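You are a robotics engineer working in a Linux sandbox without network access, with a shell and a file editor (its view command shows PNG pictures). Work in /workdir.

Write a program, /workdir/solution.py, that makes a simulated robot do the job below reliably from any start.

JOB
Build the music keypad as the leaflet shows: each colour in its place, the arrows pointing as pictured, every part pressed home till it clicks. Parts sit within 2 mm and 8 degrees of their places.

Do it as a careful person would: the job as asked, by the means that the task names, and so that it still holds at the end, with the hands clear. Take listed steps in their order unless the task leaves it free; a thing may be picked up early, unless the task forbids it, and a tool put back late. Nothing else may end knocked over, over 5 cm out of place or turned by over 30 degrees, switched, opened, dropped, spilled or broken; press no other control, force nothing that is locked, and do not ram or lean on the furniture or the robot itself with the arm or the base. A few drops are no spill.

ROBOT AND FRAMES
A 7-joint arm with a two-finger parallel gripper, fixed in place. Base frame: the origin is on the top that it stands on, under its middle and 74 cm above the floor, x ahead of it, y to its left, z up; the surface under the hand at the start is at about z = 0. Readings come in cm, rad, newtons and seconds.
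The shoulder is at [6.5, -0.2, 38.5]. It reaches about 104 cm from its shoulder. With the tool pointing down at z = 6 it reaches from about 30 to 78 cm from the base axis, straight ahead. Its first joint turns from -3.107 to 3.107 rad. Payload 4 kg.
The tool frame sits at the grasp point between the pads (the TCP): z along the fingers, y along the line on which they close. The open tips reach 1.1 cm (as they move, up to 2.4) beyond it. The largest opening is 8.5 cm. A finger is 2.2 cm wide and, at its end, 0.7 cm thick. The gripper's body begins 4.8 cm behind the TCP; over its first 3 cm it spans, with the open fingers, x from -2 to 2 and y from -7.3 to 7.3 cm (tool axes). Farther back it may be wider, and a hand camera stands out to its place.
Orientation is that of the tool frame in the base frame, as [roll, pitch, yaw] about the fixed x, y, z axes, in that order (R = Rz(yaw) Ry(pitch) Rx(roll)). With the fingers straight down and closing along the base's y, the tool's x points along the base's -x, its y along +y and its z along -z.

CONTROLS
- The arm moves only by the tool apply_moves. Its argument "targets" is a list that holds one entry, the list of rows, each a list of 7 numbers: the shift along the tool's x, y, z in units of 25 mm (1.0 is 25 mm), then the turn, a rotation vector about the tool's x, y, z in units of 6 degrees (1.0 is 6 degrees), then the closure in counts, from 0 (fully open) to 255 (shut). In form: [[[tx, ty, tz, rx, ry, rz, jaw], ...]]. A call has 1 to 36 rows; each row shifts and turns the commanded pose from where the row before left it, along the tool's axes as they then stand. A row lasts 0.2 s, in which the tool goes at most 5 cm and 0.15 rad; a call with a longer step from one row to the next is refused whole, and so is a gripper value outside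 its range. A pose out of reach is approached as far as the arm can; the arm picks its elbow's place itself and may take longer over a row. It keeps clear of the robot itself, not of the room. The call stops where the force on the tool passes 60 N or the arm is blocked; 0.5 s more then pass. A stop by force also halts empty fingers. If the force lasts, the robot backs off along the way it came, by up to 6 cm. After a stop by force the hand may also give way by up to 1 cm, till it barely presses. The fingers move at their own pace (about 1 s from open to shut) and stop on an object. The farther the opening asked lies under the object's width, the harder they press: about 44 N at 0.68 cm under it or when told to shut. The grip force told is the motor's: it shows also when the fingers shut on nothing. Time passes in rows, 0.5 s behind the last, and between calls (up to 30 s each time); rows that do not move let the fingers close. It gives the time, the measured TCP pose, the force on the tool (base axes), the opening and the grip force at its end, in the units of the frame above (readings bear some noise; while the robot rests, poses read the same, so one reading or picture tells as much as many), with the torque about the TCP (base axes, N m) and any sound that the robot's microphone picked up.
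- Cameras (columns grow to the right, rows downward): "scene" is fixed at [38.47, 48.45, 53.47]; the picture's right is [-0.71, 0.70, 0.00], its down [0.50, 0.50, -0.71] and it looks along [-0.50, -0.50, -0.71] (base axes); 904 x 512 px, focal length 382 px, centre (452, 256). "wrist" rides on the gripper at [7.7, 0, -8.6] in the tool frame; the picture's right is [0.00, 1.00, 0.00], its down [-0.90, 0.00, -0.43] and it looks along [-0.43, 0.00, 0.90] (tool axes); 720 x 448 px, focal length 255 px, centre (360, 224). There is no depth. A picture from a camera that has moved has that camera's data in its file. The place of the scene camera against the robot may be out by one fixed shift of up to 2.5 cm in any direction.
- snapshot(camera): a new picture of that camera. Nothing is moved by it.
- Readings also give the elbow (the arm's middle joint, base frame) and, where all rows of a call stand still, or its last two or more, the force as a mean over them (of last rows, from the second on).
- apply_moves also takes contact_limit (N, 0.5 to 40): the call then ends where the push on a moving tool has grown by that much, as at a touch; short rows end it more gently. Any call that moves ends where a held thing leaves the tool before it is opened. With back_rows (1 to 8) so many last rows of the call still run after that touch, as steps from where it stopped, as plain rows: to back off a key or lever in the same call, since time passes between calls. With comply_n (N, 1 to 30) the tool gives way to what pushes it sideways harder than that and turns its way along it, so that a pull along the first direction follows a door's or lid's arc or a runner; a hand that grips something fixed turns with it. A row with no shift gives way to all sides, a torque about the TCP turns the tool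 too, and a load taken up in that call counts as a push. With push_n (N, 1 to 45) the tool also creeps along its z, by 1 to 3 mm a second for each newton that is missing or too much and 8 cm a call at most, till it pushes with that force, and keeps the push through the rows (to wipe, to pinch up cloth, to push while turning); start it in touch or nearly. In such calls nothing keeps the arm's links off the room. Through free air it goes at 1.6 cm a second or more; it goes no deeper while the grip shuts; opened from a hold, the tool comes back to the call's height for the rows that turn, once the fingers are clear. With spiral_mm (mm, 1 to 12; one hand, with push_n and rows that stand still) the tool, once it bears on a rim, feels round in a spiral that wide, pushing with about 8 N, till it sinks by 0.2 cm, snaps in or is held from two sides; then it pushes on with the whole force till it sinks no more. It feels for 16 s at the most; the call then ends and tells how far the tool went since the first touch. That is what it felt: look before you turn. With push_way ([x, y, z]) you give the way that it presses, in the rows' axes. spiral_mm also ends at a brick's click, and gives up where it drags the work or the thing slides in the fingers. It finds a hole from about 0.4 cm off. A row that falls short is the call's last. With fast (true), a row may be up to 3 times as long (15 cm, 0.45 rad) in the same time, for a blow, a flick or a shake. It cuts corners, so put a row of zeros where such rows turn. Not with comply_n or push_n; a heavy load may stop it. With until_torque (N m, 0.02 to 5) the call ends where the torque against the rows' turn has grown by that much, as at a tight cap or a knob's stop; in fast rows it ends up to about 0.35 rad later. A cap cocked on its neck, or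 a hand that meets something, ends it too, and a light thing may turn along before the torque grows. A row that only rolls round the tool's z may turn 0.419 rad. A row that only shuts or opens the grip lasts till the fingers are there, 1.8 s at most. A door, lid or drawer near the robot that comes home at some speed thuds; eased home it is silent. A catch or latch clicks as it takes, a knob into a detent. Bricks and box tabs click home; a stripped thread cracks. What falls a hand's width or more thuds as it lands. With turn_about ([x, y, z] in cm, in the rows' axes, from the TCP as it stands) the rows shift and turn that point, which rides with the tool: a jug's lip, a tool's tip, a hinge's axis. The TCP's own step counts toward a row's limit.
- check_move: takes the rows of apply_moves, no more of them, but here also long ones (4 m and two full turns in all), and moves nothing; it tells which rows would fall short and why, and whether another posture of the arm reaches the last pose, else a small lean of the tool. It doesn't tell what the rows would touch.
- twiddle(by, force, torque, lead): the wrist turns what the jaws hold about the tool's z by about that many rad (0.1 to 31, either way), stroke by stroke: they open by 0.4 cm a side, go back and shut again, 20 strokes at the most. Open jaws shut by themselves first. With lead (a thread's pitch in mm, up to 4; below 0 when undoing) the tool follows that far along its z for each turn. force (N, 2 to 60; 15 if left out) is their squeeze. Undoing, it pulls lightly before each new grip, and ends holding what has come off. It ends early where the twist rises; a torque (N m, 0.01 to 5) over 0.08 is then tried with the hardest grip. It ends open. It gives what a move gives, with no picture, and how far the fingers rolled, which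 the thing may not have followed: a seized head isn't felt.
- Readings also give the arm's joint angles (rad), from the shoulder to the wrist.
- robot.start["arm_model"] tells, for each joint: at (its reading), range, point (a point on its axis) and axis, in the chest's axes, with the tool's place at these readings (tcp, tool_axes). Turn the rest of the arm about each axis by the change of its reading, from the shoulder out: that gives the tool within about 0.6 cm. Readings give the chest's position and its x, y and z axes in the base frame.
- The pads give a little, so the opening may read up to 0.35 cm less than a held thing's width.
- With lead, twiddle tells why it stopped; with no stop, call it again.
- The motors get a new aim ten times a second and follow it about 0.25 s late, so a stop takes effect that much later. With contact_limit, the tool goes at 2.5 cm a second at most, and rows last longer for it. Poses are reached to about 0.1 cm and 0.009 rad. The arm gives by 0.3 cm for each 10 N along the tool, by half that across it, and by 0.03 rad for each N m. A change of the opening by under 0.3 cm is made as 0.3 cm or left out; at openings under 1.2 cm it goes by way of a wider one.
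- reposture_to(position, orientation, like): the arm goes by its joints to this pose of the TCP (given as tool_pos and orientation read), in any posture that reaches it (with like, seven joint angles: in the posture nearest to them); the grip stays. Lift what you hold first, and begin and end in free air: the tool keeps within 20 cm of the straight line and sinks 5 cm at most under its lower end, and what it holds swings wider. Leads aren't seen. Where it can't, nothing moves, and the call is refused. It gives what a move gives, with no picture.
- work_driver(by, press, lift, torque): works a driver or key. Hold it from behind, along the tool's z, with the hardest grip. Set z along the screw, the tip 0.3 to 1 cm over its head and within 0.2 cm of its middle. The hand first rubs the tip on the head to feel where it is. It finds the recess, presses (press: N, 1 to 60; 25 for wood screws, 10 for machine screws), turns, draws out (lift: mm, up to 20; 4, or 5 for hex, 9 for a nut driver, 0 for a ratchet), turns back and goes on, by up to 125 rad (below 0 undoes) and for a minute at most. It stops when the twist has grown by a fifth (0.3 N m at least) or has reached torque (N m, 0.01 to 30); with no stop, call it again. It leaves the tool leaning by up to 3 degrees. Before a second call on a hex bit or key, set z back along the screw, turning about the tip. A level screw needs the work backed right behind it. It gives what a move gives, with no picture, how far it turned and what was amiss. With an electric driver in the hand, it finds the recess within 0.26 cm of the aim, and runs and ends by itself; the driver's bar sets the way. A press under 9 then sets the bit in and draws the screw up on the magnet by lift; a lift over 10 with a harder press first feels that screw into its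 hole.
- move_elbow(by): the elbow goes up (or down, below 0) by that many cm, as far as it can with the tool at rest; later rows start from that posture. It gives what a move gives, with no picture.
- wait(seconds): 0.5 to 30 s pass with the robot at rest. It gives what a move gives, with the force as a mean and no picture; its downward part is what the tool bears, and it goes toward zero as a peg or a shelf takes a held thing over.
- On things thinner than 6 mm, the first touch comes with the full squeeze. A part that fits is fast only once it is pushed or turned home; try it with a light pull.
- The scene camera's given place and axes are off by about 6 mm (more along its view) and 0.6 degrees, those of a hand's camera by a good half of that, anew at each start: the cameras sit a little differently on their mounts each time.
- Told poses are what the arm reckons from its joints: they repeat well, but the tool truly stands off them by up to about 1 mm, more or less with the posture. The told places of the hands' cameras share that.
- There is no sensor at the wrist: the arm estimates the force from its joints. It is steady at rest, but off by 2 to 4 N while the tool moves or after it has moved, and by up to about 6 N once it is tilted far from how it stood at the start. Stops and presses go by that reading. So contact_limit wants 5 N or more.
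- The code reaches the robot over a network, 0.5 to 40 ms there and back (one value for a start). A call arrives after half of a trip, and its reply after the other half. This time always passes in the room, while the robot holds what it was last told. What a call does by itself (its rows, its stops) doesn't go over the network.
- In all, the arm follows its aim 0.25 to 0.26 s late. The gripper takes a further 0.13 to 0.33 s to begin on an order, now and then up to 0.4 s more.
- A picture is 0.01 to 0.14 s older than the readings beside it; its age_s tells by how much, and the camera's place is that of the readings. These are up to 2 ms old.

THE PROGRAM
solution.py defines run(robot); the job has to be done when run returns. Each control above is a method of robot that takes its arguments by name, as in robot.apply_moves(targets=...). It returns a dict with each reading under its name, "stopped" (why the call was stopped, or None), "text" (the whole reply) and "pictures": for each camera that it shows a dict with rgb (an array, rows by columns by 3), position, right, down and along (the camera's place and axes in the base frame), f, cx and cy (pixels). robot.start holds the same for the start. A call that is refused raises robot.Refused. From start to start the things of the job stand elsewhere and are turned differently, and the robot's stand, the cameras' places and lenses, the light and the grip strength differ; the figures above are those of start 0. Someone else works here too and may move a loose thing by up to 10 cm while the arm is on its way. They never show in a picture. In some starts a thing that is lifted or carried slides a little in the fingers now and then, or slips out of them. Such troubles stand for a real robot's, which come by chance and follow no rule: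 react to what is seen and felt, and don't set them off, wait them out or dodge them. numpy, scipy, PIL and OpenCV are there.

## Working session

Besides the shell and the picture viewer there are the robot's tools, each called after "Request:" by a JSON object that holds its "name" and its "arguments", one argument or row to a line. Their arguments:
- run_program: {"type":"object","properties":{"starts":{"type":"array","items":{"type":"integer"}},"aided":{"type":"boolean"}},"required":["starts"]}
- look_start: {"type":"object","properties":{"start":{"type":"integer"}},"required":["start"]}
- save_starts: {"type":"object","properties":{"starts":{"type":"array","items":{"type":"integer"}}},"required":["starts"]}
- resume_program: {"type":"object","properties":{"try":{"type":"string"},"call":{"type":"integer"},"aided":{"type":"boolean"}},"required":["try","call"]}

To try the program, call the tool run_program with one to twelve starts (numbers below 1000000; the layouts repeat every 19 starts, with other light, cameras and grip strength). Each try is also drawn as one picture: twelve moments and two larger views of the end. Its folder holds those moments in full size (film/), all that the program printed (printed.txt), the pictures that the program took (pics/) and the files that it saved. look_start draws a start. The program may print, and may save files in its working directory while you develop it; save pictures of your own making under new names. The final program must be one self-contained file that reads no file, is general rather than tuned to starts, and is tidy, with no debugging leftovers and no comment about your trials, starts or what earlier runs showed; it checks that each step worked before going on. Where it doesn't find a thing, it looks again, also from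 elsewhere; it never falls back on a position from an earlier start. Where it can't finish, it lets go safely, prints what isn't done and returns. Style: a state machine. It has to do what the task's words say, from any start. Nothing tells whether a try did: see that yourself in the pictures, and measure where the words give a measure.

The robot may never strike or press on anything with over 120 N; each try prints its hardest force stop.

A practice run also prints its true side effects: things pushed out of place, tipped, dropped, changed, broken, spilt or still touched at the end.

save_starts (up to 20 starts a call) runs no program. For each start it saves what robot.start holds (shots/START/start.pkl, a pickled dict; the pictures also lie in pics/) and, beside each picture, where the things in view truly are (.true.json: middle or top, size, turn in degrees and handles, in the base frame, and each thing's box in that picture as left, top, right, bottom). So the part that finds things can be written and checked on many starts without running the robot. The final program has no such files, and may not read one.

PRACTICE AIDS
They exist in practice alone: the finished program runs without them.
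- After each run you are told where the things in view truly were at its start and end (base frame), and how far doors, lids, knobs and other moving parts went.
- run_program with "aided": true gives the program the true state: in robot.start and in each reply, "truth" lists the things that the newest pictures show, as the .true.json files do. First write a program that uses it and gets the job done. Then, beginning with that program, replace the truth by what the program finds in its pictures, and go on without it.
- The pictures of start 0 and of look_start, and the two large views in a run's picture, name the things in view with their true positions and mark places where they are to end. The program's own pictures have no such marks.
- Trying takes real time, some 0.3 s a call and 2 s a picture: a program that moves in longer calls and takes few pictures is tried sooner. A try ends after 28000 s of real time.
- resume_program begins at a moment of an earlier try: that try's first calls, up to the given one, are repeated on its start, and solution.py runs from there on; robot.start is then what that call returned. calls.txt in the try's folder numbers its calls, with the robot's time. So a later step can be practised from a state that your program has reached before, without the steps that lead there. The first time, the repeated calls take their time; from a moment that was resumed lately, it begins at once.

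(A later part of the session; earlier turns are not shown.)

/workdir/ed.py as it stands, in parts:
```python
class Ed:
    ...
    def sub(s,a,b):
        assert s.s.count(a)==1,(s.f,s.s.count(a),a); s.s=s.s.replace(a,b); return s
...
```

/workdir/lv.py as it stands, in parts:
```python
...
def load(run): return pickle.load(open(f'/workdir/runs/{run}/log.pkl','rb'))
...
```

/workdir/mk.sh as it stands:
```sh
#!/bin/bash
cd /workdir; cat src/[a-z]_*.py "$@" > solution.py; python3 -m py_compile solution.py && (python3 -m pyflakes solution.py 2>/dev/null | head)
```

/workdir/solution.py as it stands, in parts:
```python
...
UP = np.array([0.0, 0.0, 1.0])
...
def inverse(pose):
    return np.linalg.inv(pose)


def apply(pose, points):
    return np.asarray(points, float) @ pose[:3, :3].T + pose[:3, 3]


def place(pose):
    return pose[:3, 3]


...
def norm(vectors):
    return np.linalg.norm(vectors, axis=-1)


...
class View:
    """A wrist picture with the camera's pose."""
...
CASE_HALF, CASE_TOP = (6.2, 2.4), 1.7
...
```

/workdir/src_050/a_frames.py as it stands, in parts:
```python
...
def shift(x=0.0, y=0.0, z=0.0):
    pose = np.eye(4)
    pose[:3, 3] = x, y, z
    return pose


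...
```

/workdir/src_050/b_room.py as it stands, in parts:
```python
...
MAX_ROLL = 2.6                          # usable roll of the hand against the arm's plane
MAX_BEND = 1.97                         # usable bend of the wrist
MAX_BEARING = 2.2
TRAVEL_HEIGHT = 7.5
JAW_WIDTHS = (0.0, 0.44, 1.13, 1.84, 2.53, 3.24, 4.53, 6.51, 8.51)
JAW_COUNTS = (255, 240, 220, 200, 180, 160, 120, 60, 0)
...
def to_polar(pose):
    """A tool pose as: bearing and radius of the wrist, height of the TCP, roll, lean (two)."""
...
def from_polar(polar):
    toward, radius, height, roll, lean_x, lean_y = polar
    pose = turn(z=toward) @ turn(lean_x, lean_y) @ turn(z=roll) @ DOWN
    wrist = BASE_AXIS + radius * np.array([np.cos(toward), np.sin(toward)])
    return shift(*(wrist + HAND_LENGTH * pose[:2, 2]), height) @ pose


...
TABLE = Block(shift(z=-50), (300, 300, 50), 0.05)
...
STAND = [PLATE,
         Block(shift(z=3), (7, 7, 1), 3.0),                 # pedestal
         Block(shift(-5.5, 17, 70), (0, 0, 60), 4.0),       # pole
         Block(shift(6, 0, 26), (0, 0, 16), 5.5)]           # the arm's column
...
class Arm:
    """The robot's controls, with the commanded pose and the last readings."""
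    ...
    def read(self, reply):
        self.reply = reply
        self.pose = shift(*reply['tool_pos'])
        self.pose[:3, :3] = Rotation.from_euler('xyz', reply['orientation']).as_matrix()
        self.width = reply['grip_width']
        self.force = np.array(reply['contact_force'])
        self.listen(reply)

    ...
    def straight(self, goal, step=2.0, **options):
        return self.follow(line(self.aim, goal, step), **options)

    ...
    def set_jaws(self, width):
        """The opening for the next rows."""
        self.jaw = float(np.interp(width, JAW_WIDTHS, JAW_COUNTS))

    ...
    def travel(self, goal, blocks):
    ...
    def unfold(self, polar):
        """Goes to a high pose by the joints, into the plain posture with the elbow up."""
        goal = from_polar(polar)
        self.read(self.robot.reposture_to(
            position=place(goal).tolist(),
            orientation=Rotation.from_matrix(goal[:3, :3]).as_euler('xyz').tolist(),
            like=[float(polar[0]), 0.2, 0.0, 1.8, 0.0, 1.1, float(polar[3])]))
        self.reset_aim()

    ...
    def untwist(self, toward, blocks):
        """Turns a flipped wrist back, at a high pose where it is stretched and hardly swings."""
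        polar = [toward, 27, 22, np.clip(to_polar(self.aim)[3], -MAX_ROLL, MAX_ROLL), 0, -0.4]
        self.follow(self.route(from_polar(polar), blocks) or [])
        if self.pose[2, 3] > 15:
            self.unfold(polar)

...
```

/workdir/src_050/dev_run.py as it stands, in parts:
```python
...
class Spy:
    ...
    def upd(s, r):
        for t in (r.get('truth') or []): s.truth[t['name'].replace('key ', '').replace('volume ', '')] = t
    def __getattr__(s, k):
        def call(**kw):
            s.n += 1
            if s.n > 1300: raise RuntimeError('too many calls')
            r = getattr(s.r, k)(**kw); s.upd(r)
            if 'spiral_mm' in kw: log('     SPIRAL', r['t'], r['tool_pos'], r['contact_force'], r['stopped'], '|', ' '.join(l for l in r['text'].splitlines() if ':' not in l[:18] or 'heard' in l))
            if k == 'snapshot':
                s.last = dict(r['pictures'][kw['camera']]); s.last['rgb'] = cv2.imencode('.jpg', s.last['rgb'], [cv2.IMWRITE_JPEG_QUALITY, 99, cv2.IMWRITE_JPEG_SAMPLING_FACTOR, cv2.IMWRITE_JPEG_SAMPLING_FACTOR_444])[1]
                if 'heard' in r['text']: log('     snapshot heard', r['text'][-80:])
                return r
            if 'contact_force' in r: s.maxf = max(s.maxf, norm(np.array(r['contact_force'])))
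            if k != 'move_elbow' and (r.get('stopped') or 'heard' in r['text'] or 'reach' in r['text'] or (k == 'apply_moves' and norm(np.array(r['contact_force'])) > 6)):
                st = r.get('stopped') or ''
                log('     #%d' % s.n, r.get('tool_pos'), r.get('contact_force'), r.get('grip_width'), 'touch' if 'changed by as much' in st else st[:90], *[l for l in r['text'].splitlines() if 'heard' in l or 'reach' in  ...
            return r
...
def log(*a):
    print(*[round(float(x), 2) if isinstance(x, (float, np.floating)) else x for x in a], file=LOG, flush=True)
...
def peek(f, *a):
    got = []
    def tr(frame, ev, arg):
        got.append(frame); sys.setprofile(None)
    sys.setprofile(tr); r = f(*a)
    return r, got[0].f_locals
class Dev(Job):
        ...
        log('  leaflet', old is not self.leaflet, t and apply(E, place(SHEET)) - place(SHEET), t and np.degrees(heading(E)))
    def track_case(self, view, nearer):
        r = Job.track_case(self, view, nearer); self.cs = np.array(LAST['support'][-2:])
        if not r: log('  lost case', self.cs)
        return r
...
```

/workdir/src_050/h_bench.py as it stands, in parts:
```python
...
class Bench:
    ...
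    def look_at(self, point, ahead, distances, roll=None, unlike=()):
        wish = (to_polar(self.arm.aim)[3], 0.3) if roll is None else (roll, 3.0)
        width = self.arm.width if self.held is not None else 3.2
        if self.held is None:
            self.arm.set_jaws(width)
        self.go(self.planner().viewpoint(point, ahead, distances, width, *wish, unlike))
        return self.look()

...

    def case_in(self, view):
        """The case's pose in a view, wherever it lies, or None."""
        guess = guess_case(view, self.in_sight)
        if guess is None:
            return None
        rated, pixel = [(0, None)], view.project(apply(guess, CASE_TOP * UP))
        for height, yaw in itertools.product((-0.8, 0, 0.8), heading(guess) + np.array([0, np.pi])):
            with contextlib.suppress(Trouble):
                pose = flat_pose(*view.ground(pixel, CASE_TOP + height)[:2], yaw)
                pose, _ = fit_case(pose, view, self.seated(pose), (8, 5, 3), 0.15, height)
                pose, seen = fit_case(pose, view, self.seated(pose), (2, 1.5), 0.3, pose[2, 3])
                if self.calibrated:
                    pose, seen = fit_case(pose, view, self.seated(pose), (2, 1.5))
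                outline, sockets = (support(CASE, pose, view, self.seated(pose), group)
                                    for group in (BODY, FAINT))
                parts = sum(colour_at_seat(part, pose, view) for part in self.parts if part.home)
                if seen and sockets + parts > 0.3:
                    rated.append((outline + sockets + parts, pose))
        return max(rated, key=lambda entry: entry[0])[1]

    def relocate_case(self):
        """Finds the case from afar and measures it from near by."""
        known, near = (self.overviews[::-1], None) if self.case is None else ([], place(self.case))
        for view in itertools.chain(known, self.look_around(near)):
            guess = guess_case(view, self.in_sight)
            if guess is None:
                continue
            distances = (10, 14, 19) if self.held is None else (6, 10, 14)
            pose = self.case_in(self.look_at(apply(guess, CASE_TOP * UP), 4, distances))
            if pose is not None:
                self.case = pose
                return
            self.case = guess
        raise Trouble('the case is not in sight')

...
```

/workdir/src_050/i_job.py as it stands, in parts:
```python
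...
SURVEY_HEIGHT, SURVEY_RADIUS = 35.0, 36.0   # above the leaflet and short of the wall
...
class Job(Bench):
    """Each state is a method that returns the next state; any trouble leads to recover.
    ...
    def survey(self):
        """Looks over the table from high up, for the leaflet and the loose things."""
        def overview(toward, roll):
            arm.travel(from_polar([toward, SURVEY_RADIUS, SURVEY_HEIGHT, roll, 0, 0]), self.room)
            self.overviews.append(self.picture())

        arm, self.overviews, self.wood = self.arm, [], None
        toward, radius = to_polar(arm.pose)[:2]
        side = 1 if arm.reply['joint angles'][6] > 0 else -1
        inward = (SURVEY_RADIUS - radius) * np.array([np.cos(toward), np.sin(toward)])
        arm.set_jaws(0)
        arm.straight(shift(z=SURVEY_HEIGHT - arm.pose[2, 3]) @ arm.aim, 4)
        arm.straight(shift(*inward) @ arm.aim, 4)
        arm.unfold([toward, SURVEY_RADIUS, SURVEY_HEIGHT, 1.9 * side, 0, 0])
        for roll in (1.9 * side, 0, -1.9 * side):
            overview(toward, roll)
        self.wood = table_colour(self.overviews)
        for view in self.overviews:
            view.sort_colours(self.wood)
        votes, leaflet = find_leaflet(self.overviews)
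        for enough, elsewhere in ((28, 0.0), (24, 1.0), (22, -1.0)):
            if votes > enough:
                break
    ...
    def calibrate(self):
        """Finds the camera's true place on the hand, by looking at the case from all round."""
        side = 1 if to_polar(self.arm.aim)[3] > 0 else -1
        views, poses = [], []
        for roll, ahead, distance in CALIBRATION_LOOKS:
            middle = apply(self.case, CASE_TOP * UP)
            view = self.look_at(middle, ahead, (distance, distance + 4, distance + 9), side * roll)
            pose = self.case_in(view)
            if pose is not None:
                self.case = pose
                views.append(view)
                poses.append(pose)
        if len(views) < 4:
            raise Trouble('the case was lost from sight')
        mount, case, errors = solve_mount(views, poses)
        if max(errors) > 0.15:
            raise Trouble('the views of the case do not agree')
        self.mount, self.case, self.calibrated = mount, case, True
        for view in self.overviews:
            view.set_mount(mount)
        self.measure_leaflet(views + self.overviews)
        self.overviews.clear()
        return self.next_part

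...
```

```bash
cd /workdir && cat > src/dev_probe2.py <<'E'

def run(robot):
    np.set_printoptions(suppress=True, precision=2)
    arm = Arm(robot)
    def show(tag): print(tag, to_polar(arm.pose)[:4], np.array(arm.reply['joint angles']), arm.reply['elbow'], arm.reply['stopped'], [l for l in arm.reply['text'].splitlines() if ':' not in l[:18]])
    toward, radius = to_polar(arm.pose)[:2]
    inward = (SURVEY_RADIUS - radius) * np.array([np.cos(toward), np.sin(toward)])
    arm.set_jaws(0); show('start')
    arm.straight(shift(z=SURVEY_HEIGHT - arm.pose[2, 3]) @ arm.aim, 4); show('up')
    arm.straight(shift(*inward) @ arm.aim, 4); show('in')
    for b in (toward, 1.55, 1.5, 1.4, 1.2, 1.4, 1.5, 1.55, 1.57, 1.6, 1.7, 1.8):
        try:
            arm.unfold([b, SURVEY_RADIUS, SURVEY_HEIGHT, 1.9, 0, 0]); show('ok %.2f' % b)
        except robot.Refused as e: print('refused', round(b, 2), e)
    for b, roll in ((1.57, 1.9), (1.57, 0), (1.57, -1.9), (1.8, -1.9), (1.8, 1.9)):
        try:
            arm.travel(from_polar([b, SURVEY_RADIUS, SURVEY_HEIGHT, roll, 0, 0]), [TABLE, *STAND]); show('travel')
        except Trouble as e: show('trouble %s' % e)
E
./mk.sh src/dev_probe2.py
```

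```text
(no output)
```

Request:
{"name": "run_program", "arguments": {
  "starts": [417],
  "aided": true
}}

```text
start 417: the program ran to its end; ended at 27 s after 20 calls; force stops 0; side effects: none; picture: runs/053_start417/film.png
truly, at the start (base frame, cm): keypad case middle [32.8, 31.6, 1.4], turned 12.0 degrees; blue key switch middle [17.8, 26.2, 0.9], turned 164.0 degrees; teal key cap middle [18.1, 22.7, 0.5], turned 90.0 degrees; white key cap middle [31.3, 10.3, 0.5], turned -161.0 degrees; yellow key switch middle [16.2, 13.1, 0.9], turned 22.0 degrees; pink key cap middle [56.8, 30.1, 0.5], turned -134.0 degrees; green key switch middle [30.2, 5.2, 0.9], turned -17.0 degrees; orange key cap middle [23.2, 31.8, 0.5], turned -52.0 degrees; volume knob middle [31.1, 16.5, 0.8], turned -14.0 degrees; keypad leaflet middle [26.9, 52.6, 13.3], turned -4.0 degrees; switch holder middle [8.7, 22.3, 0.4], turned 6.0 degrees
truly, at the end (base frame, cm): keypad case middle [32.8, 31.6, 1.4], turned 12.0 degrees; blue key switch middle [17.8, 26.2, 0.9], turned 164.0 degrees; teal key cap middle [18.1, 22.7, 0.5], turned 90.0 degrees; red key switch middle [32.9, 23.4, 0.9], turned -94.0 degrees; white key cap middle [31.3, 10.3, 0.5], turned -161.0 degrees; yellow key switch middle [16.2, 13.1, 0.9], turned 22.0 degrees; pink key cap middle [56.8, 30.1, 0.5], turned -134.0 degrees; green key switch middle [30.2, 5.2, 0.9], turned -17.0 degrees; orange key cap middle [23.2, 31.8, 0.5], turned -52.0 degrees; volume knob middle [31.1, 16.5, 0.8], turned -14.0 degrees; switch holder middle [8.7, 22.3, 0.4], turned 6.0 degrees; keypad leaflet middle [26.9, 52.6, 13.3], turned -4.0 degrees
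start [ 1.57 44.57 26.62  1.57] [ 1.45  0.48 -0.17  1.72  0.09  0.95  1.48] [8.79, 19.09, 75.8] None []
up [ 1.57 44.48 34.97  1.57] [ 1.39  0.39 -0.26  1.57  0.1   1.19  1.48] [9.29, 15.41, 77.5] None ["joints allow a turn about the tool's z of: [0.0, -2.443]"]
in [ 1.57 35.75 35.01  1.57] [ 1.27  0.2  -0.35  1.84  0.08  1.11  1.49] [9.0, 7.59, 79.8] None ["joints allow a turn about the tool's z of: [1.047, -2.793]"]
refused 1.57 it found no way there; nothing moved
refused 1.55 it found no way there; nothing moved
ok 1.50 [ 1.5  36.08 34.99  1.9 ] [ 1.46  0.19 -0.04  1.84  0.01  1.11  1.89] [7.39, 7.79, 79.79] None []
ok 1.40 [ 1.4  36.11 34.96  1.9 ] [ 1.39  0.19 -0.    1.84  0.    1.11  1.91] [7.89, 7.7, 79.82] None []
ok 1.20 [ 1.2  36.12 35.07  1.9 ] [ 1.25  0.19  0.07  1.84 -0.02  1.12  1.92] [9.01, 7.3, 79.81] None []
ok 1.40 [ 1.4  35.99 35.    1.9 ] [ 1.36  0.19 -0.04  1.84  0.01  1.11  1.89] [8.09, 7.59, 79.8] None []
ok 1.50 [ 1.5  36.03 35.    1.9 ] [ 1.42  0.19 -0.1   1.84  0.02  1.11  1.88] [7.71, 7.7, 79.82] None []
refused 1.55 it found no way there; nothing moved
refused 1.57 it found no way there; nothing moved
refused 1.6 it found no way there; nothing moved
refused 1.7 it found no way there; nothing moved
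refused 1.8 it found no way there; nothing moved
travel [ 1.57 36.06 35.01  1.9 ] [ 1.45  0.19 -0.14  1.84  0.03  1.11  1.87] [7.5, 7.9, 79.81] None ["joints allow a turn about the tool's z of: [0.0, -1.222]"]
travel [ 1.57 35.96 34.98 -0.  ] [ 1.44  0.19 -0.15  1.84  0.03  1.11 -0.03] [7.62, 7.78, 79.79] None ["joints allow a turn about the tool's z of: [0.0, -4.363]"]
travel [ 1.57 35.94 34.97 -1.9 ] [ 1.42  0.19 -0.18  1.84  0.04  1.11 -1.94] [7.82, 7.79, 79.81] None ["joints allow a turn about the tool's z of: [0.0, -6.283]"]
travel [ 1.8  35.88 35.01 -1.9 ] [ 1.29  0.24 -0.62  1.83  0.15  1.12 -2.06] [9.29, 8.99, 79.51] None ["joints allow a turn about the tool's z of: [0.0, -6.283]"]
travel [ 1.8  35.97 34.97  1.9 ] [ 1.16  0.27 -0.8   1.82  0.22  1.13  1.67] [11.11, 9.7, 79.1] None ['out of reach, approached as far as the arm can: row 1']
```

Request:
{"name": "save_starts", "arguments": {
  "starts": [500,501,502,503,504,505,506,507,508,509,510,511,512,513,514,515,516,517,518,519]
}}

```text
shots/500: start.pkl, pics/000_scene.true.json, pics/000_wrist.true.json
shots/501: start.pkl, pics/000_scene.true.json, pics/000_wrist.true.json
shots/502: start.pkl, pics/000_scene.true.json, pics/000_wrist.true.json
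shots/503: start.pkl, pics/000_scene.true.json, pics/000_wrist.true.json
shots/504: start.pkl, pics/000_scene.true.json, pics/000_wrist.true.json
shots/505: start.pkl, pics/000_scene.true.json, pics/000_wrist.true.json
shots/506: start.pkl, pics/000_scene.true.json, pics/000_wrist.true.json
shots/507: start.pkl, pics/000_scene.true.json, pics/000_wrist.true.json
shots/508: start.pkl, pics/000_scene.true.json, pics/000_wrist.true.json
shots/509: start.pkl, pics/000_scene.true.json, pics/000_wrist.true.json
shots/510: start.pkl, pics/000_scene.true.json, pics/000_wrist.true.json
shots/511: start.pkl, pics/000_scene.true.json, pics/000_wrist.true.json
shots/512: start.pkl, pics/000_scene.true.json, pics/000_wrist.true.json
shots/513: start.pkl, pics/000_scene.true.json, pics/000_wrist.true.json
shots/514: start.pkl, pics/000_scene.true.json, pics/000_wrist.true.json
shots/515: start.pkl, pics/000_scene.true.json, pics/000_wrist.true.json
shots/516: start.pkl, pics/000_scene.true.json, pics/000_wrist.true.json
shots/517: start.pkl, pics/000_scene.true.json, pics/000_wrist.true.json
shots/518: start.pkl, pics/000_scene.true.json, pics/000_wrist.true.json
shots/519: start.pkl, pics/000_scene.true.json, pics/000_wrist.true.json
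```

Request:
{"name": "save_starts", "arguments": {
  "starts": [520,521,522,523,524,525,526,527,528,529,530,531,532,533,534,535,536,537,538,539]
}}

```text
shots/520: start.pkl, pics/000_scene.true.json, pics/000_wrist.true.json
shots/521: start.pkl, pics/000_scene.true.json, pics/000_wrist.true.json
shots/522: start.pkl, pics/000_scene.true.json, pics/000_wrist.true.json
shots/523: start.pkl, pics/000_scene.true.json, pics/000_wrist.true.json
shots/524: start.pkl, pics/000_scene.true.json, pics/000_wrist.true.json
shots/525: start.pkl, pics/000_scene.true.json, pics/000_wrist.true.json
shots/526: start.pkl, pics/000_scene.true.json, pics/000_wrist.true.json
shots/527: start.pkl, pics/000_scene.true.json, pics/000_wrist.true.json
shots/528: start.pkl, pics/000_scene.true.json, pics/000_wrist.true.json
shots/529: start.pkl, pics/000_scene.true.json, pics/000_wrist.true.json
shots/530: start.pkl, pics/000_scene.true.json, pics/000_wrist.true.json
shots/531: start.pkl, pics/000_scene.true.json, pics/000_wrist.true.json
shots/532: start.pkl, pics/000_scene.true.json, pics/000_wrist.true.json
shots/533: start.pkl, pics/000_scene.true.json, pics/000_wrist.true.json
shots/534: start.pkl, pics/000_scene.true.json, pics/000_wrist.true.json
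shots/535: start.pkl, pics/000_scene.true.json, pics/000_wrist.true.json
shots/536: start.pkl, pics/000_scene.true.json, pics/000_wrist.true.json
shots/537: start.pkl, pics/000_scene.true.json, pics/000_wrist.true.json
shots/538: start.pkl, pics/000_scene.true.json, pics/000_wrist.true.json
shots/539: start.pkl, pics/000_scene.true.json, pics/000_wrist.true.json
```

Request:
{"name": "save_starts", "arguments": {
  "starts": [540,541,542,543,544,545,546,547,548,549,550,551,552,553,554,555,556,557,558,559]
}}

```text
shots/540: start.pkl, pics/000_scene.true.json, pics/000_wrist.true.json
shots/541: start.pkl, pics/000_scene.true.json, pics/000_wrist.true.json
shots/542: start.pkl, pics/000_scene.true.json, pics/000_wrist.true.json
shots/543: start.pkl, pics/000_scene.true.json, pics/000_wrist.true.json
shots/544: start.pkl, pics/000_scene.true.json, pics/000_wrist.true.json
shots/545: start.pkl, pics/000_scene.true.json, pics/000_wrist.true.json
shots/546: start.pkl, pics/000_scene.true.json, pics/000_wrist.true.json
shots/547: start.pkl, pics/000_scene.true.json, pics/000_wrist.true.json
shots/548: start.pkl, pics/000_scene.true.json, pics/000_wrist.true.json
shots/549: start.pkl, pics/000_scene.true.json, pics/000_wrist.true.json
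shots/550: start.pkl, pics/000_scene.true.json, pics/000_wrist.true.json
shots/551: start.pkl, pics/000_scene.true.json, pics/000_wrist.true.json
shots/552: start.pkl, pics/000_scene.true.json, pics/000_wrist.true.json
shots/553: start.pkl, pics/000_scene.true.json, pics/000_wrist.true.json
shots/554: start.pkl, pics/000_scene.true.json, pics/000_wrist.true.json
shots/555: start.pkl, pics/000_scene.true.json, pics/000_wrist.true.json
shots/556: start.pkl, pics/000_scene.true.json, pics/000_wrist.true.json
shots/557: start.pkl, pics/000_scene.true.json, pics/000_wrist.true.json
shots/558: start.pkl, pics/000_scene.true.json, pics/000_wrist.true.json
shots/559: start.pkl, pics/000_scene.true.json, pics/000_wrist.true.json
```

Request:
{"name": "save_starts", "arguments": {
  "starts": [560,561,562,563,564,565,566,567,568,569,570,571,572,573,574,575,576,577,578,579]
}}

```text
shots/560: start.pkl, pics/000_scene.true.json, pics/000_wrist.true.json
shots/561: start.pkl, pics/000_scene.true.json, pics/000_wrist.true.json
shots/562: start.pkl, pics/000_scene.true.json, pics/000_wrist.true.json
shots/563: start.pkl, pics/000_scene.true.json, pics/000_wrist.true.json
shots/564: start.pkl, pics/000_scene.true.json, pics/000_wrist.true.json
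shots/565: start.pkl, pics/000_scene.true.json, pics/000_wrist.true.json
shots/566: start.pkl, pics/000_scene.true.json, pics/000_wrist.true.json
shots/567: start.pkl, pics/000_scene.true.json, pics/000_wrist.true.json
shots/568: start.pkl, pics/000_scene.true.json, pics/000_wrist.true.json
shots/569: start.pkl, pics/000_scene.true.json, pics/000_wrist.true.json
shots/570: start.pkl, pics/000_scene.true.json, pics/000_wrist.true.json
shots/571: start.pkl, pics/000_scene.true.json, pics/000_wrist.true.json
shots/572: start.pkl, pics/000_scene.true.json, pics/000_wrist.true.json
shots/573: start.pkl, pics/000_scene.true.json, pics/000_wrist.true.json
shots/574: start.pkl, pics/000_scene.true.json, pics/000_wrist.true.json
shots/575: start.pkl, pics/000_scene.true.json, pics/000_wrist.true.json
shots/576: start.pkl, pics/000_scene.true.json, pics/000_wrist.true.json
shots/577: start.pkl, pics/000_scene.true.json, pics/000_wrist.true.json
shots/578: start.pkl, pics/000_scene.true.json, pics/000_wrist.true.json
shots/579: start.pkl, pics/000_scene.true.json, pics/000_wrist.true.json
```

Request:
{"name": "save_starts", "arguments": {
  "starts": [580,581,582,583,584,585,586,587,588,589,590,591,592,593,594,595,596,597,598,599]
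}}

```text
shots/580: start.pkl, pics/000_scene.true.json, pics/000_wrist.true.json
shots/581: start.pkl, pics/000_scene.true.json, pics/000_wrist.true.json
shots/582: start.pkl, pics/000_scene.true.json, pics/000_wrist.true.json
shots/583: start.pkl, pics/000_scene.true.json, pics/000_wrist.true.json
shots/584: start.pkl, pics/000_scene.true.json, pics/000_wrist.true.json
shots/585: start.pkl, pics/000_scene.true.json, pics/000_wrist.true.json
shots/586: start.pkl, pics/000_scene.true.json, pics/000_wrist.true.json
shots/587: start.pkl, pics/000_scene.true.json, pics/000_wrist.true.json
shots/588: start.pkl, pics/000_scene.true.json, pics/000_wrist.true.json
shots/589: start.pkl, pics/000_scene.true.json, pics/000_wrist.true.json
shots/590: start.pkl, pics/000_scene.true.json, pics/000_wrist.true.json
shots/591: start.pkl, pics/000_scene.true.json, pics/000_wrist.true.json
shots/592: start.pkl, pics/000_scene.true.json, pics/000_wrist.true.json
shots/593: start.pkl, pics/000_scene.true.json, pics/000_wrist.true.json
shots/594: start.pkl, pics/000_scene.true.json, pics/000_wrist.true.json
shots/595: start.pkl, pics/000_scene.true.json, pics/000_wrist.true.json
shots/596: start.pkl, pics/000_scene.true.json, pics/000_wrist.true.json
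shots/597: start.pkl, pics/000_scene.true.json, pics/000_wrist.true.json
shots/598: start.pkl, pics/000_scene.true.json, pics/000_wrist.true.json
shots/599: start.pkl, pics/000_scene.true.json, pics/000_wrist.true.json
```

```bash
cd /workdir && cp solution_050.py solution.py && cat > t26.py <<'E'
import pickle, glob, numpy as np, solution as S
from scipy.spatial.transform import Rotation
np.set_printoptions(suppress=True, precision=2, linewidth=200)
R=[]
for f in glob.glob('shots/*/start.pkl'):
    s=pickle.load(open(f,'rb')); n=int(f.split('/')[1])
    P=S.shift(*s['tool_pos']); P[:3,:3]=Rotation.from_euler('xyz',s['orientation']).as_matrix()
    w=s['pictures']['wrist']; v=S.View(w)
    R.append((n, n%19, S.to_polar(P), np.array(s['joint angles']), S.place(S.inverse(P)@v.told), w['f'], w['rgb'].shape, np.array(s['chest position']), np.array(s['arm_model']['point'][0]), w['rgb'][:300].mean((0,1))))
R.sort(key=lambda r:r[2][0])
for r in R[:8]+R[-14:]: print(*r[:4])
A=np.array([r[2] for r in R]); print(len(R), A.min(0), A.max(0))
for k in (3,4,5,7,8,9):
    A=np.array([r[k] for r in R]); print(k, A.min(0), A.max(0), [R[i][0] for i in np.atleast_1d(A.argmin(0))], [R[i][0] for i in np.atleast_1d(A.argmax(0))])
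print({r[6] for r in R})
print([(r[0], r[4]) for r in R if S.norm(r[4]-S.EYE)>0.12])
E
python3 t26.py
```

```text
546 14 [-2.1  47.22 26.48 -1.04 -0.    0.  ] [-2.08  0.52  0.05  1.64 -0.03  0.98 -1.01]
14 14 [-2.02 48.26 24.92 -1.12  0.   -0.  ] [-2.    0.56  0.04  1.62 -0.03  0.96 -1.09]
527 14 [-1.96 47.91 28.44 -1.18 -0.   -0.  ] [-1.91  0.51  0.08  1.58 -0.04  1.05 -1.14]
565 14 [-1.96 51.71 26.39 -1.18 -0.    0.  ] [-1.91  0.62  0.1   1.47 -0.07  1.06 -1.13]
584 14 [-1.9  47.56 32.92 -1.24 -0.    0.  ] [-1.85  0.46  0.08  1.52 -0.04  1.17 -1.21]
101 6 [-1.81 47.11 32.38 -1.33 -0.    0.  ] [-1.77  0.45  0.07  1.54 -0.03  1.15 -1.3 ]
53 15 [-1.68 46.26 28.53 -1.46  0.   -0.  ] [-1.66  0.48  0.04  1.64 -0.02  1.02 -1.43]
8 8 [-1.65 47.44 34.37 -1.49 -0.    0.  ] [-1.61  0.44  0.07  1.49 -0.03  1.21 -1.46]
579 9 [ 1.32 51.   29.55  1.82 -0.   -0.  ] [ 1.21  0.58 -0.18  1.44  0.11  1.13  1.74]
551 0 [ 1.33 41.8  33.59  1.81  0.   -0.  ] [ 1.27  0.33 -0.07  1.7   0.03  1.12  1.79]
598 9 [ 1.34 49.76 30.7   1.8   0.   -0.  ] [ 1.28  0.53 -0.1   1.47  0.05  1.14  1.76]
526 13 [ 1.35 49.16 31.9   1.8   0.   -0.  ] [ 1.29  0.51 -0.08  1.47  0.04  1.16  1.76]
504 10 [ 1.36 51.1  30.85  1.78  0.   -0.  ] [ 1.29  0.56 -0.11  1.42  0.07  1.16  1.74]
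10 10 [ 1.36 40.63 31.51  1.78  0.   -0.  ] [ 1.26  0.33 -0.13  1.77  0.05  1.04  1.74]
543 11 [ 1.39 51.04 33.4   1.75  0.   -0.  ] [ 1.48  0.53  0.15  1.38 -0.08  1.24  1.82]
530 17 [ 1.42 41.47 33.71  1.72 -0.    0.  ] [ 1.35  0.32 -0.09  1.7   0.03  1.12  1.69]
545 13 [ 1.45 50.08 35.01  1.69  0.   -0.  ] [ 1.51  0.5   0.1   1.38 -0.05  1.26  1.74]
5 5 [ 1.48 44.6  24.42  1.66  0.   -0.  ] [ 1.4   0.51 -0.1   1.75  0.07  0.88  1.61]
100 5 [ 1.48 46.71 34.7   1.66  0.   -0.  ] [ 1.43  0.43 -0.07  1.51  0.03  1.21  1.63]
37 18 [ 1.55 46.52 28.62  1.59 -0.    0.  ] [ 1.45  0.49 -0.15  1.62  0.08  1.03  1.52]
417 18 [ 1.57 44.57 26.62  1.57 -0.   -0.  ] [ 1.45  0.48 -0.17  1.72  0.09  0.95  1.48]
581 11 [ 1.59 46.63 32.76  1.55 -0.   -0.  ] [ 1.52  0.45 -0.1   1.55  0.04  1.15  1.51]
198 [-2.1  36.41 24.09 -3.08 -0.   -0.  ] [ 1.59 55.13 35.05  3.14  0.    0.  ]
3 [-2.08  0.27 -1.22  1.29 -0.88  0.82 -2.62] [1.52 0.88 1.45 1.95 0.81 1.49 2.64] [546, 524, 51, 574, 4, 532, 43] [581, 4, 304, 532, 577, 304, 21]
4 [ 7.51 -0.19 -8.55] [ 7.97 -0.1  -8.24] [524, 43, 4] [229, 541, 524]
5 255.2 255.2 [546] [546]
7 [-0.03 -0.03 38.45] [ 0.03  0.02 38.51] [53, 28, 598] [119, 559, 503]
8 [  6.     0.   -12.83] [  6.     0.   -12.83] [546, 546, 546] [546, 546, 546]
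9 [94.63 81.42 57.7 ] [177.97 144.15 115.94] [5, 590, 500] [573, 562, 114]
{(448, 720, 3)}
[(557, array([ 7.9 , -0.14, -8.4 ])), (43, array([ 7.77, -0.19, -8.45])), (587, array([ 7.76, -0.15, -8.41])), (524, array([ 7.51, -0.14, -8.24])), (229, array([ 7.97, -0.11, -8.35])), (598, array([ 7.57, -0.16, -8.37]))]
```

```bash
cd /workdir && cat > e_.py <<'E'
from ed import Ed
with Ed('b_room.py') as e:
    e.sub('''MAX_BEARING = 2.2
''', '''MAX_BEARING = 2.2
LEFTMOST = 1.4                          # the bearing up to which the raised elbow clears the pole
''')
    e.sub('''        """Goes to a high pose by the joints, into the plain posture with the elbow up."""
        goal = from_polar(polar)
        self.read(self.robot.reposture_to(
            position=place(goal).tolist(),
            orientation=Rotation.from_matrix(goal[:3, :3]).as_euler('xyz').tolist(),
            like=[float(polar[0]), 0.2, 0.0, 1.8, 0.0, 1.1, float(polar[3])]))
''', '''        """Goes to a high pose in the plain posture with the elbow up, if the joints find a way."""
        goal = from_polar(polar)
        with contextlib.suppress(self.robot.Refused):
            self.read(self.robot.reposture_to(
                position=place(goal).tolist(),
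                orientation=Rotation.from_matrix(goal[:3, :3]).as_euler('xyz').tolist(),
                like=[float(polar[0]), 0.2, 0.0, 1.8, 0.0, 1.1, float(polar[3])]))
''')
    e.sub('''        polar = [toward, 27, 22, np.clip(to_polar(self.aim)[3], -MAX_ROLL, MAX_ROLL), 0, -0.4]
''', '''        roll = np.clip(to_polar(self.aim)[3], -MAX_ROLL, MAX_ROLL)
        polar = [min(toward, LEFTMOST), 27, 22, roll, 0, -0.4]
''')
with Ed('i_job.py') as e:
    e.sub('''        def overview(toward, roll):
            arm.travel(from_polar([toward, SURVEY_RADIUS, SURVEY_HEIGHT, roll, 0, 0]), self.room)
''', '''        def high_up(toward, roll):
            return [min(toward, LEFTMOST), SURVEY_RADIUS, SURVEY_HEIGHT, roll, 0, 0]

        def overview(toward, roll):
            arm.travel(from_polar(high_up(toward, roll)), self.room)
''')
    e.sub('''        arm.unfold([toward, SURVEY_RADIUS, SURVEY_HEIGHT, 1.9 * side, 0, 0])
''', '''        arm.unfold(high_up(toward, 1.9 * side))
''')
    e.sub('''            middle = apply(self.case, CASE_TOP * UP)
            view = self.look_at(middle, ahead, (distance, distance + 4, distance + 9), side * roll)
            pose = self.case_in(view)
''', '''            distances = distance, distance + 4, distance + 9
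            try:
                view = self.look_at(apply(self.case, CASE_TOP * UP), ahead, distances, side * roll)
            except NoView:
                continue
            pose = self.case_in(view)
''')
with Ed('h_bench.py') as e:
    e.sub('''            pose = self.case_in(self.look_at(apply(guess, CASE_TOP * UP), 4, distances))
''', '''            try:
                pose = self.case_in(self.look_at(apply(guess, CASE_TOP * UP), 4, distances))
            except NoView:
                continue
''')
with Ed('dev_run.py') as e:
    e.sub('''    def track_case(self, view, nearer):
''', '''    def case_in(self, view):
        r, L = peek(Job.case_in, self, view); log('  case_in', None if r is None else place(r), np.array([x[0] for x in L.get('rated', [])])); return r
    def track_case(self, view, nearer):
''')
    e.sub('''            r = getattr(s.r, k)(**kw); s.upd(r)
''', '''            try: r = getattr(s.r, k)(**kw)
            except s.Refused as e: log('     REFUSED', k, e); print('REFUSED', k); raise
            s.upd(r)
''')
E
python3 e_.py && ./mk.sh && python3 chk.py | grep -v shadow; awk 'length>100' solution.py; ./mk.sh src/dev_run.py
```

```text
unused {'run'}
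never read set()
unknown set()
```

Request:
{"name": "run_program", "arguments": {
  "starts": [417,581,546,419,557,524],
  "aided": true
}}

```text
start 417: the program ran to its end; ended at 449 s after 311 calls; force stops 0; side effects: none; picture: runs/059_start417/film.png
truly, at the start (base frame, cm): keypad case middle [32.8, 31.6, 1.4], turned 12.0 degrees; blue key switch middle [17.8, 26.2, 0.9], turned 164.0 degrees; teal key cap middle [18.1, 22.7, 0.5], turned 90.0 degrees; white key cap middle [31.3, 10.3, 0.5], turned -161.0 degrees; yellow key switch middle [16.2, 13.1, 0.9], turned 22.0 degrees; pink key cap middle [56.8, 30.1, 0.5], turned -134.0 degrees; green key switch middle [30.2, 5.2, 0.9], turned -17.0 degrees; orange key cap middle [23.2, 31.8, 0.5], turned -52.0 degrees; volume knob middle [31.1, 16.5, 0.8], turned -14.0 degrees; keypad leaflet middle [26.9, 52.6, 13.3], turned -4.0 degrees; switch holder middle [8.7, 22.3, 0.4], turned 6.0 degrees
truly, at the end (base frame, cm): keypad case middle [32.8, 31.7, 1.4], turned 12.0 degrees; teal key cap middle [28.8, 30.8, 2.9], turned 11.0 degrees; white key cap middle [30.7, 31.2, 2.9], turned 12.0 degrees; pink key cap middle [32.6, 31.6, 2.9], turned -168.0 degrees; orange key cap middle [34.4, 32.0, 2.9], turned 12.0 degrees; volume knob middle [37.1, 32.6, 2.5], turned -40.0 degrees; keypad leaflet middle [26.9, 52.6, 13.3], turned -4.0 degrees; switch holder middle [8.7, 22.3, 0.4], turned 6.0 degrees
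The keypad is built.
{'yellow switch set down': 1} calls 311 pics 78 t 448.7 cpu 32 maxf 24 MB 376

start 581: the program ran to its end; ended at 348 s after 271 calls; force stops 0; side effects: none; picture: runs/059_start581/film.png
truly, at the start (base frame, cm): keypad case middle [23.2, 32.9, 1.4], turned 98.0 degrees; blue key switch middle [34.9, 13.9, 0.9], turned 48.0 degrees; teal key cap middle [30.2, 29.0, 0.5], turned -140.0 degrees; red key switch middle [30.4, 14.0, 0.9], turned 61.0 degrees; white key cap middle [34.5, 33.9, 0.5], turned 49.0 degrees; yellow key switch middle [23.4, 12.1, 0.9], turned -83.0 degrees; pink key cap middle [47.2, 15.6, 0.5], turned -177.0 degrees; green key switch middle [35.5, 19.8, 0.9], turned 13.0 degrees; orange key cap middle [53.9, 26.8, 0.5], turned -111.0 degrees; volume knob middle [38.3, 25.9, 0.8], turned -62.0 degrees; keypad leaflet middle [30.9, 54.1, 13.3], turned 6.0 degrees; switch holder middle [11.3, 25.4, 0.4], turned 0.0 degrees
truly, at the end (base frame, cm): keypad case middle [23.2, 33.0, 1.4], turned 98.0 degrees; teal key cap middle [23.8, 28.9, 2.9], turned 98.0 degrees; white key cap middle [23.5, 30.8, 2.9], turned 98.0 degrees; pink key cap middle [23.3, 32.7, 2.9], turned -82.0 degrees; orange key cap middle [23.0, 34.6, 2.9], turned 98.0 degrees; volume knob middle [22.7, 37.3, 2.5], turned -2.0 degrees; switch holder middle [11.3, 25.4, 0.4], turned 0.0 degrees; keypad leaflet middle [30.9, 54.1, 13.3], turned 6.0 degrees
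The keypad is built.
{} calls 271 pics 66 t 348.1 cpu 22 maxf 32 MB 336

start 546: the program ran to its end; ended at 405 s after 313 calls; force stops 0; side effects: none; picture: runs/059_start546/film.png
truly, at the start (base frame, cm): keypad case middle [18.3, -33.5, 1.4], turned -67.0 degrees; blue key switch middle [28.7, -22.6, 0.9], turned 91.0 degrees; teal key cap middle [16.7, -48.7, 0.5], turned 23.0 degrees; red key switch middle [27.4, -31.8, 0.9], turned -96.0 degrees; white key cap middle [6.8, -26.0, 0.5], turned 71.0 degrees; yellow key switch middle [25.4, -40.9, 0.9], turned -23.0 degrees; pink key cap middle [19.4, -52.8, 0.5], turned -7.0 degrees; green key switch middle [-2.0, -40.7, 0.9], turned -5.0 degrees; orange key cap middle [8.2, -38.0, 0.5], turned 78.0 degrees; volume knob middle [10.2, -59.7, 0.8], turned 137.0 degrees
truly, at the end (base frame, cm): keypad case middle [18.3, -33.5, 1.4], turned -68.0 degrees; teal key cap middle [16.8, -29.7, 2.9], turned -68.0 degrees; white key cap middle [17.5, -31.5, 2.9], turned -67.0 degrees; pink key cap middle [18.2, -33.2, 2.9], turned 22.0 degrees; orange key cap middle [19.0, -35.0, 2.9], turned -68.0 degrees; volume knob middle [20.0, -37.6, 2.5], turned 152.0 degrees; switch holder middle [18.7, -15.5, 0.4], turned -91.0 degrees; keypad leaflet middle [45.4, -30.0, 13.3], turned -104.0 degrees
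The keypad is built.
{'white cap set down': 1, 'orange cap set down': 1} calls 313 pics 77 t 404.9 cpu 32 maxf 24 MB 341

start 419: the program ran to its end; ended at 358 s after 291 calls; force stops 0; side effects: none; picture: runs/059_start419/film.png
truly, at the start (base frame, cm): keypad case middle [71.8, 16.2, 1.4], turned 154.0 degrees; blue key switch middle [58.1, 33.4, 0.9], turned 76.0 degrees; teal key cap middle [61.5, 1.7, 0.5], turned -19.0 degrees; red key switch middle [54.9, 23.4, 0.9], turned -151.0 degrees; white key cap middle [62.1, 21.5, 0.5], turned -98.0 degrees; yellow key switch middle [59.6, 17.5, 0.9], turned -15.0 degrees; pink key cap middle [46.1, 17.0, 0.5], turned -74.0 degrees; green key switch middle [50.8, 32.6, 0.9], turned -72.0 degrees; orange key cap middle [67.9, 31.0, 0.5], turned -132.0 degrees; volume knob middle [58.0, 12.0, 0.8], turned -11.0 degrees
truly, at the end (base frame, cm): keypad case middle [71.8, 16.2, 1.4], turned 155.0 degrees; teal key cap middle [75.5, 14.4, 2.9], turned 155.0 degrees; white key cap middle [73.8, 15.2, 2.9], turned 155.0 degrees; pink key cap middle [72.1, 16.0, 2.9], turned -115.0 degrees; orange key cap middle [70.4, 16.8, 2.9], turned 155.0 degrees; volume knob middle [67.9, 18.0, 2.5], turned -44.0 degrees; switch holder middle [40.7, 10.1, 0.4], turned 40.0 degrees; keypad leaflet middle [37.3, 38.7, 13.3], turned 37.0 degrees
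calibrate: the case was lost from sight
The keypad is built.
{} calls 291 pics 74 t 358.0 cpu 24 maxf 22 MB 348

start 557: the program ran to its end; ended at 953 s after 594 calls; force stops 0; side effects: none; picture: runs/059_start557/film.png
truly, at the start (base frame, cm): keypad case middle [34.0, -22.0, 1.4], turned -75.0 degrees; blue key switch middle [19.2, -38.4, 0.9], turned 54.0 degrees; teal key cap middle [3.5, -26.7, 0.5], turned 17.0 degrees; red key switch middle [23.0, -37.2, 0.9], turned -85.0 degrees; white key cap middle [20.5, -23.1, 0.5], turned -48.0 degrees; yellow key switch middle [14.6, -29.6, 0.9], turned 13.0 degrees; pink key cap middle [8.6, -49.7, 0.5], turned -144.0 degrees; green key switch middle [6.8, -36.1, 0.9], turned -142.0 degrees; orange key cap middle [19.9, -47.1, 0.5], turned -164.0 degrees; volume knob middle [31.5, -43.0, 0.8], turned 16.0 degrees; keypad leaflet middle [50.6, -26.9, 13.3], turned -89.0 degrees; switch holder middle [18.8, -14.0, 0.4], turned -89.0 degrees
truly, at the end (base frame, cm): keypad case middle [33.9, -22.0, 1.4], turned -75.0 degrees; teal key cap middle [32.9, -18.1, 2.9], turned -75.0 degrees; red key switch middle [33.4, -19.9, 1.8], turned -75.0 degrees; white key cap middle [33.4, -19.9, 2.9], turned -76.0 degrees; yellow key switch middle [33.9, -21.8, 1.8], turned 15.0 degrees; pink key cap middle [8.6, -49.7, 0.5], turned -144.0 degrees; green key switch middle [34.4, -23.6, 1.8], turned -165.0 degrees; orange key cap middle [19.9, -47.1, 0.5], turned -164.0 degrees; volume knob middle [31.5, -43.0, 0.8], turned 16.0 degrees; switch holder middle [18.8, -14.0, 0.4], turned -89.0 degrees; keypad leaflet middle [50.6, -26.9, 13.3], turned -89.0 degrees
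insert: the white cap slipped out
seek: the white cap is not in sight
seek: the white cap is not in sight
seek: the white cap is not in sight
seek: the white cap is not in sight
seek: the white cap is not in sight
Not fitted: white cap, pink cap, orange cap, knob
{} calls 594 pics 240 t 953.3 cpu 93 maxf 27 MB 353

start 524: the program ran to its end; ended at 336 s after 270 calls; force stops 0; side effects: none; picture: runs/059_start524/film.png
truly, at the start (base frame, cm): keypad case middle [23.2, 32.9, 1.4], turned 98.0 degrees; blue key switch middle [34.9, 13.9, 0.9], turned 48.0 degrees; teal key cap middle [30.2, 29.0, 0.5], turned -140.0 degrees; red key switch middle [30.4, 14.0, 0.9], turned 61.0 degrees; white key cap middle [34.5, 33.9, 0.5], turned 49.0 degrees; yellow key switch middle [23.4, 12.1, 0.9], turned -83.0 degrees; pink key cap middle [47.2, 15.6, 0.5], turned -177.0 degrees; green key switch middle [35.5, 19.8, 0.9], turned 13.0 degrees; orange key cap middle [53.9, 26.8, 0.5], turned -111.0 degrees; volume knob middle [38.3, 25.9, 0.8], turned -62.0 degrees; keypad leaflet middle [30.9, 54.1, 13.3], turned 6.0 degrees; switch holder middle [11.3, 25.4, 0.4], turned 0.0 degrees
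truly, at the end (base frame, cm): keypad case middle [23.1, 33.0, 1.4], turned 98.0 degrees; teal key cap middle [23.7, 29.0, 2.9], turned 98.0 degrees; white key cap middle [23.4, 30.8, 2.9], turned 98.0 degrees; pink key cap middle [23.1, 32.7, 2.9], turned -82.0 degrees; orange key cap middle [22.9, 34.6, 2.9], turned 98.0 degrees; volume knob middle [22.5, 37.4, 2.5], turned -9.0 degrees; switch holder middle [11.3, 25.4, 0.4], turned 0.0 degrees; keypad leaflet middle [30.9, 54.1, 13.3], turned 6.0 degrees
The keypad is built.
{} calls 270 pics 66 t 336.5 cpu 22 maxf 32 MB 327
```

```bash
cd /workdir; grep -n "" runs/059_start557/log.txt | sed -n '1,16p;70,150p' | cut -c1-220
```

```text
1:survey #0 None t 0.0
2:  votes 32.3 5 [ 51. -27.   0.] -90.0 [162.26 133.9   96.32]
3:find_case #13 None t 20.6
4:  case_in [ 33.55 -22.67  -0.2 ] [0.   1.78 1.78 1.77]
5:calibrate #15 None t 24.8
6:  case_in [ 33.27 -22.37  -0.17] [0.  1.8 1.8 1.8]
7:  case_in [ 33.31 -22.33  -0.26] [0.   1.33 1.8  1.33 1.8  1.8 ]
8:  case_in [ 34.08 -22.77  -0.2 ] [0.   1.71 1.71 1.71]
9:  case_in [ 34.68 -22.    -0.18] [0.   1.32 1.67 1.32 1.67 1.32 1.67]
10:  case_in [ 34.08 -21.24  -0.2 ] [0.   1.32 1.76 1.32 1.76 1.32 1.76]
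11:  case_in [ 34.14 -21.28  -0.18] [0.   1.27 1.74 1.27 1.74 1.75]
12:  leaflet True [-0.07 -0.2   0.  ] -0.2
13:  mount [-0.03  0.72  0.17] [0.01 0.09 0.03 0.03 0.05 0.01] [ 33.95 -22.02   0.  ]
14:seek #28 blue switch t 42.4
15:  measure [ 18.33 -38.48   0.9 ] 0.88 2 0.0
16:  sure 0.88 [ 19.22 -38.39   0.01] tilt 0.0 [0.02 0.01 0.01] ([19.2, -38.4, 0.9], 0)
70:     #105 [33.98, -22.26, 4.12] [0.9, 0.7, 1.5] 1.56 touch
71:     #106 [34.0, -22.27, 4.11] [-0.5, 1.6, 10.3] 1.56 
72:   case [0.86 0.81] goal [ 34.02 -22.2    3.86] -> verify
73:verify #109 yellow switch t 142.1
74:  share yellow switch True [0.74 1.  ] [-0.09  0.    0.03] case [0.88 0.84] [ 33.94 -21.99  -0.01]
75:press #111 yellow switch t 143.4
76:     #115 [33.96, -22.09, 5.23] [0.4, 1.4, 4.7] 0.0 touch
77:     #116 [33.97, -22.11, 5.2] [-0.6, 1.9, 11.1] 0.0 
78:     #117 [33.98, -22.13, 5.17] [-1.9, 2.7, 20.8] 0.0 
79:     #118 [33.94, -22.11, 5.05] [-3.4, 2.3, 26.4] 0.0  heard: snap
80:  height -0.06
81:verify #120 yellow switch t 153.2
82:  share yellow switch True [0.7 1. ] [-0.01 -0.04  0.02] case [0.85 0.83] [ 33.94 -22.    -0.03]
83:seek #122 green switch t 154.9
84:  measure [  6.77 -36.06   0.9 ] 0.82 2 0.0
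85:  sure 0.82 [  6.79 -36.05  -0.01] tilt 0.0 [-0.01  0.05 -0.01] ([6.8, -36.1, 0.9], 0)
86:choose #126 green switch t 159.5
87:  pick [-1.54 36.42  2.97  0.63 -0.   -0.  ] to [-0.7  37.23  3.85 -0.61 -0.    0.  ] FIT 2.86
88:grasp #126 green switch t 159.5
89:  w 1.56 held [-0.46  0.    3.01] sure 0.81
90:carry #132 green switch t 169.0
91:insert #133 green switch t 171.7
92:  inhand False [ 0.03 -0.01  0.  ] 0.55 w 1.56 1.56 true [-0.04  0.01 -0.04] 0
93:     #136 [34.47, -23.99, 4.13] [1.2, 1.0, 1.5] 1.56 touch
94:     #137 [34.47, -24.0, 4.12] [0.0, 1.9, 8.9] 1.56 
95:     #138 [34.47, -24.0, 4.12] [-1.7, 3.1, 18.9] 1.56 
96:   case [0.87 0.82] goal [ 34.45 -24.     3.89] -> verify
97:verify #141 green switch t 180.0
98:  share green switch True [0.77 1.  ] [-0.08 -0.06  0.03] case [0.91 0.87] [ 33.94 -22.    -0.02]
99:press #143 green switch t 181.5
100:     #147 [34.47, -24.01, 5.22] [1.2, 0.9, 3.6] 0.0 touch
101:     #148 [34.5, -24.03, 5.19] [0.6, 1.8, 9.1] 0.0 
102:     #149 [34.5, -24.01, 5.06] [0.3, 2.0, 14.9] 0.0  heard: snap
103:  height -0.04
104:verify #151 green switch t 190.0
105:  share green switch True [0.78 1.  ] [-0.04 -0.03  0.01] case [0.91 0.86] [ 33.95 -22.01  -0.02]
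106:seek #153 teal cap t 191.9
107:  measure [  3.88 -26.61   0.9 ] 1.0 2 0.0
108:  sure 1.0 [  3.48 -26.66   0.02] tilt 0.0 [-0.02  0.04  0.04] ([3.5, -26.7, 0.5], 0)
109:choose #161 teal cap t 206.4
110:  pick [-1.65 26.6   2.69  1.95  0.   -0.  ] to [-0.6  32.74  5.02 -0.71 -0.    0.  ] FIT 3.1
111:grasp #161 teal cap t 206.4
112:  w 1.68 held [-0.48  0.    2.58] sure 0.85
113:carry #167 teal cap t 213.5
114:insert #168 teal cap t 216.7
115:  inhand False [ 0.   -0.01 -0.  ] 0.52 w 1.68 1.68 true [-0.05  0.02 -0.09] 0
116:     #171 [33.02, -18.5, 5.11] [0.8, 0.3, 4.1] 1.68 touch
117:     #172 [33.04, -18.52, 5.09] [0.0, 0.3, 11.8] 1.68 
118:     #173 [33.01, -18.52, 4.99] [-1.0, 1.3, 19.1] 1.68  heard: snap
119:   case [0.94 0.72] goal [ 33.05 -18.52   4.96] -> verify
120:verify #176 teal cap t 224.6
121:  share teal cap True [0.78 1.   0.88] [-0.01 -0.    0.02] case [0.97 0.74] [ 33.95 -21.99  -0.01]
122:seek #178 white cap t 225.7
123:  measure [ 20.36 -23.     0.9 ] 1.05 2 0.0
124:  sure 1.05 [ 20.52 -23.07   0.02] tilt 0.0 [0.02 0.03 0.05] ([20.5, -23.1, 0.5], 0)
125:choose #182 white cap t 230.9
126:  pick [-1.01 27.7   2.69  0.18 -0.   -0.  ] to [-0.64 34.19  5.03 -0.68 -0.    0.  ] FIT 3.1
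127:grasp #182 white cap t 230.9
128:  w 1.68 held [-0.44  0.    2.67] sure 0.55
129:carry #188 white cap t 241.6
130:insert #190 white cap t 245.3
131:  inhand False [-0.02 -0.01 -0.  ] 0.78 w 1.68 1.68 true [-0.01 -0.01 -0.02] 1
132:     #192 [33.57, -20.34, 5.79] [0.0, 0.8, 4.2] 0.0 stopped in row 2: the held thing left the tool; the commanded pose is now the measured one heard: snap
133:  TROUBLE the white cap slipped out [0.78] ([33.4, -19.9, 2.9], 0)
134:recover #192 white cap t 246.6
135:seek #193 white cap t 247.3
136:  measure [ 34.9  -19.13   0.9 ] 0 2 False
137:  measure [ 33.6  -26.84   0.9 ] 0 2 False
138:  measure [ 31.86 -43.31   0.9 ] 0 2 False
139:  measure [ 35.56 -15.93   0.9 ] 0 0 False
140:  measure [ 32.18 -20.99   0.9 ] 0 2 False
141:  measure [ 14.04 -16.23   0.9 ] 0 0 False
142:  measure [ 35.33 -26.53   0.9 ] 0.11 2 101.84
143:  measure [ 35.82 -23.97   0.9 ] 0.12 2 100.8
144:  measure [18.07  7.26  0.9 ] 0 0 False
145:  TROUBLE the white cap is not in sight [0.28] ([33.4, -19.9, 2.9], 0)
146:recover #262 white cap t 365.3
147:seek #262 white cap t 365.3
148:  measure [ 36.82 -16.3    0.9 ] 0 0 False
149:  measure [ 31.79 -42.87   0.9 ] 0 2 False
150:  measure [18.88  8.75  0.9 ] 0 0 False
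```

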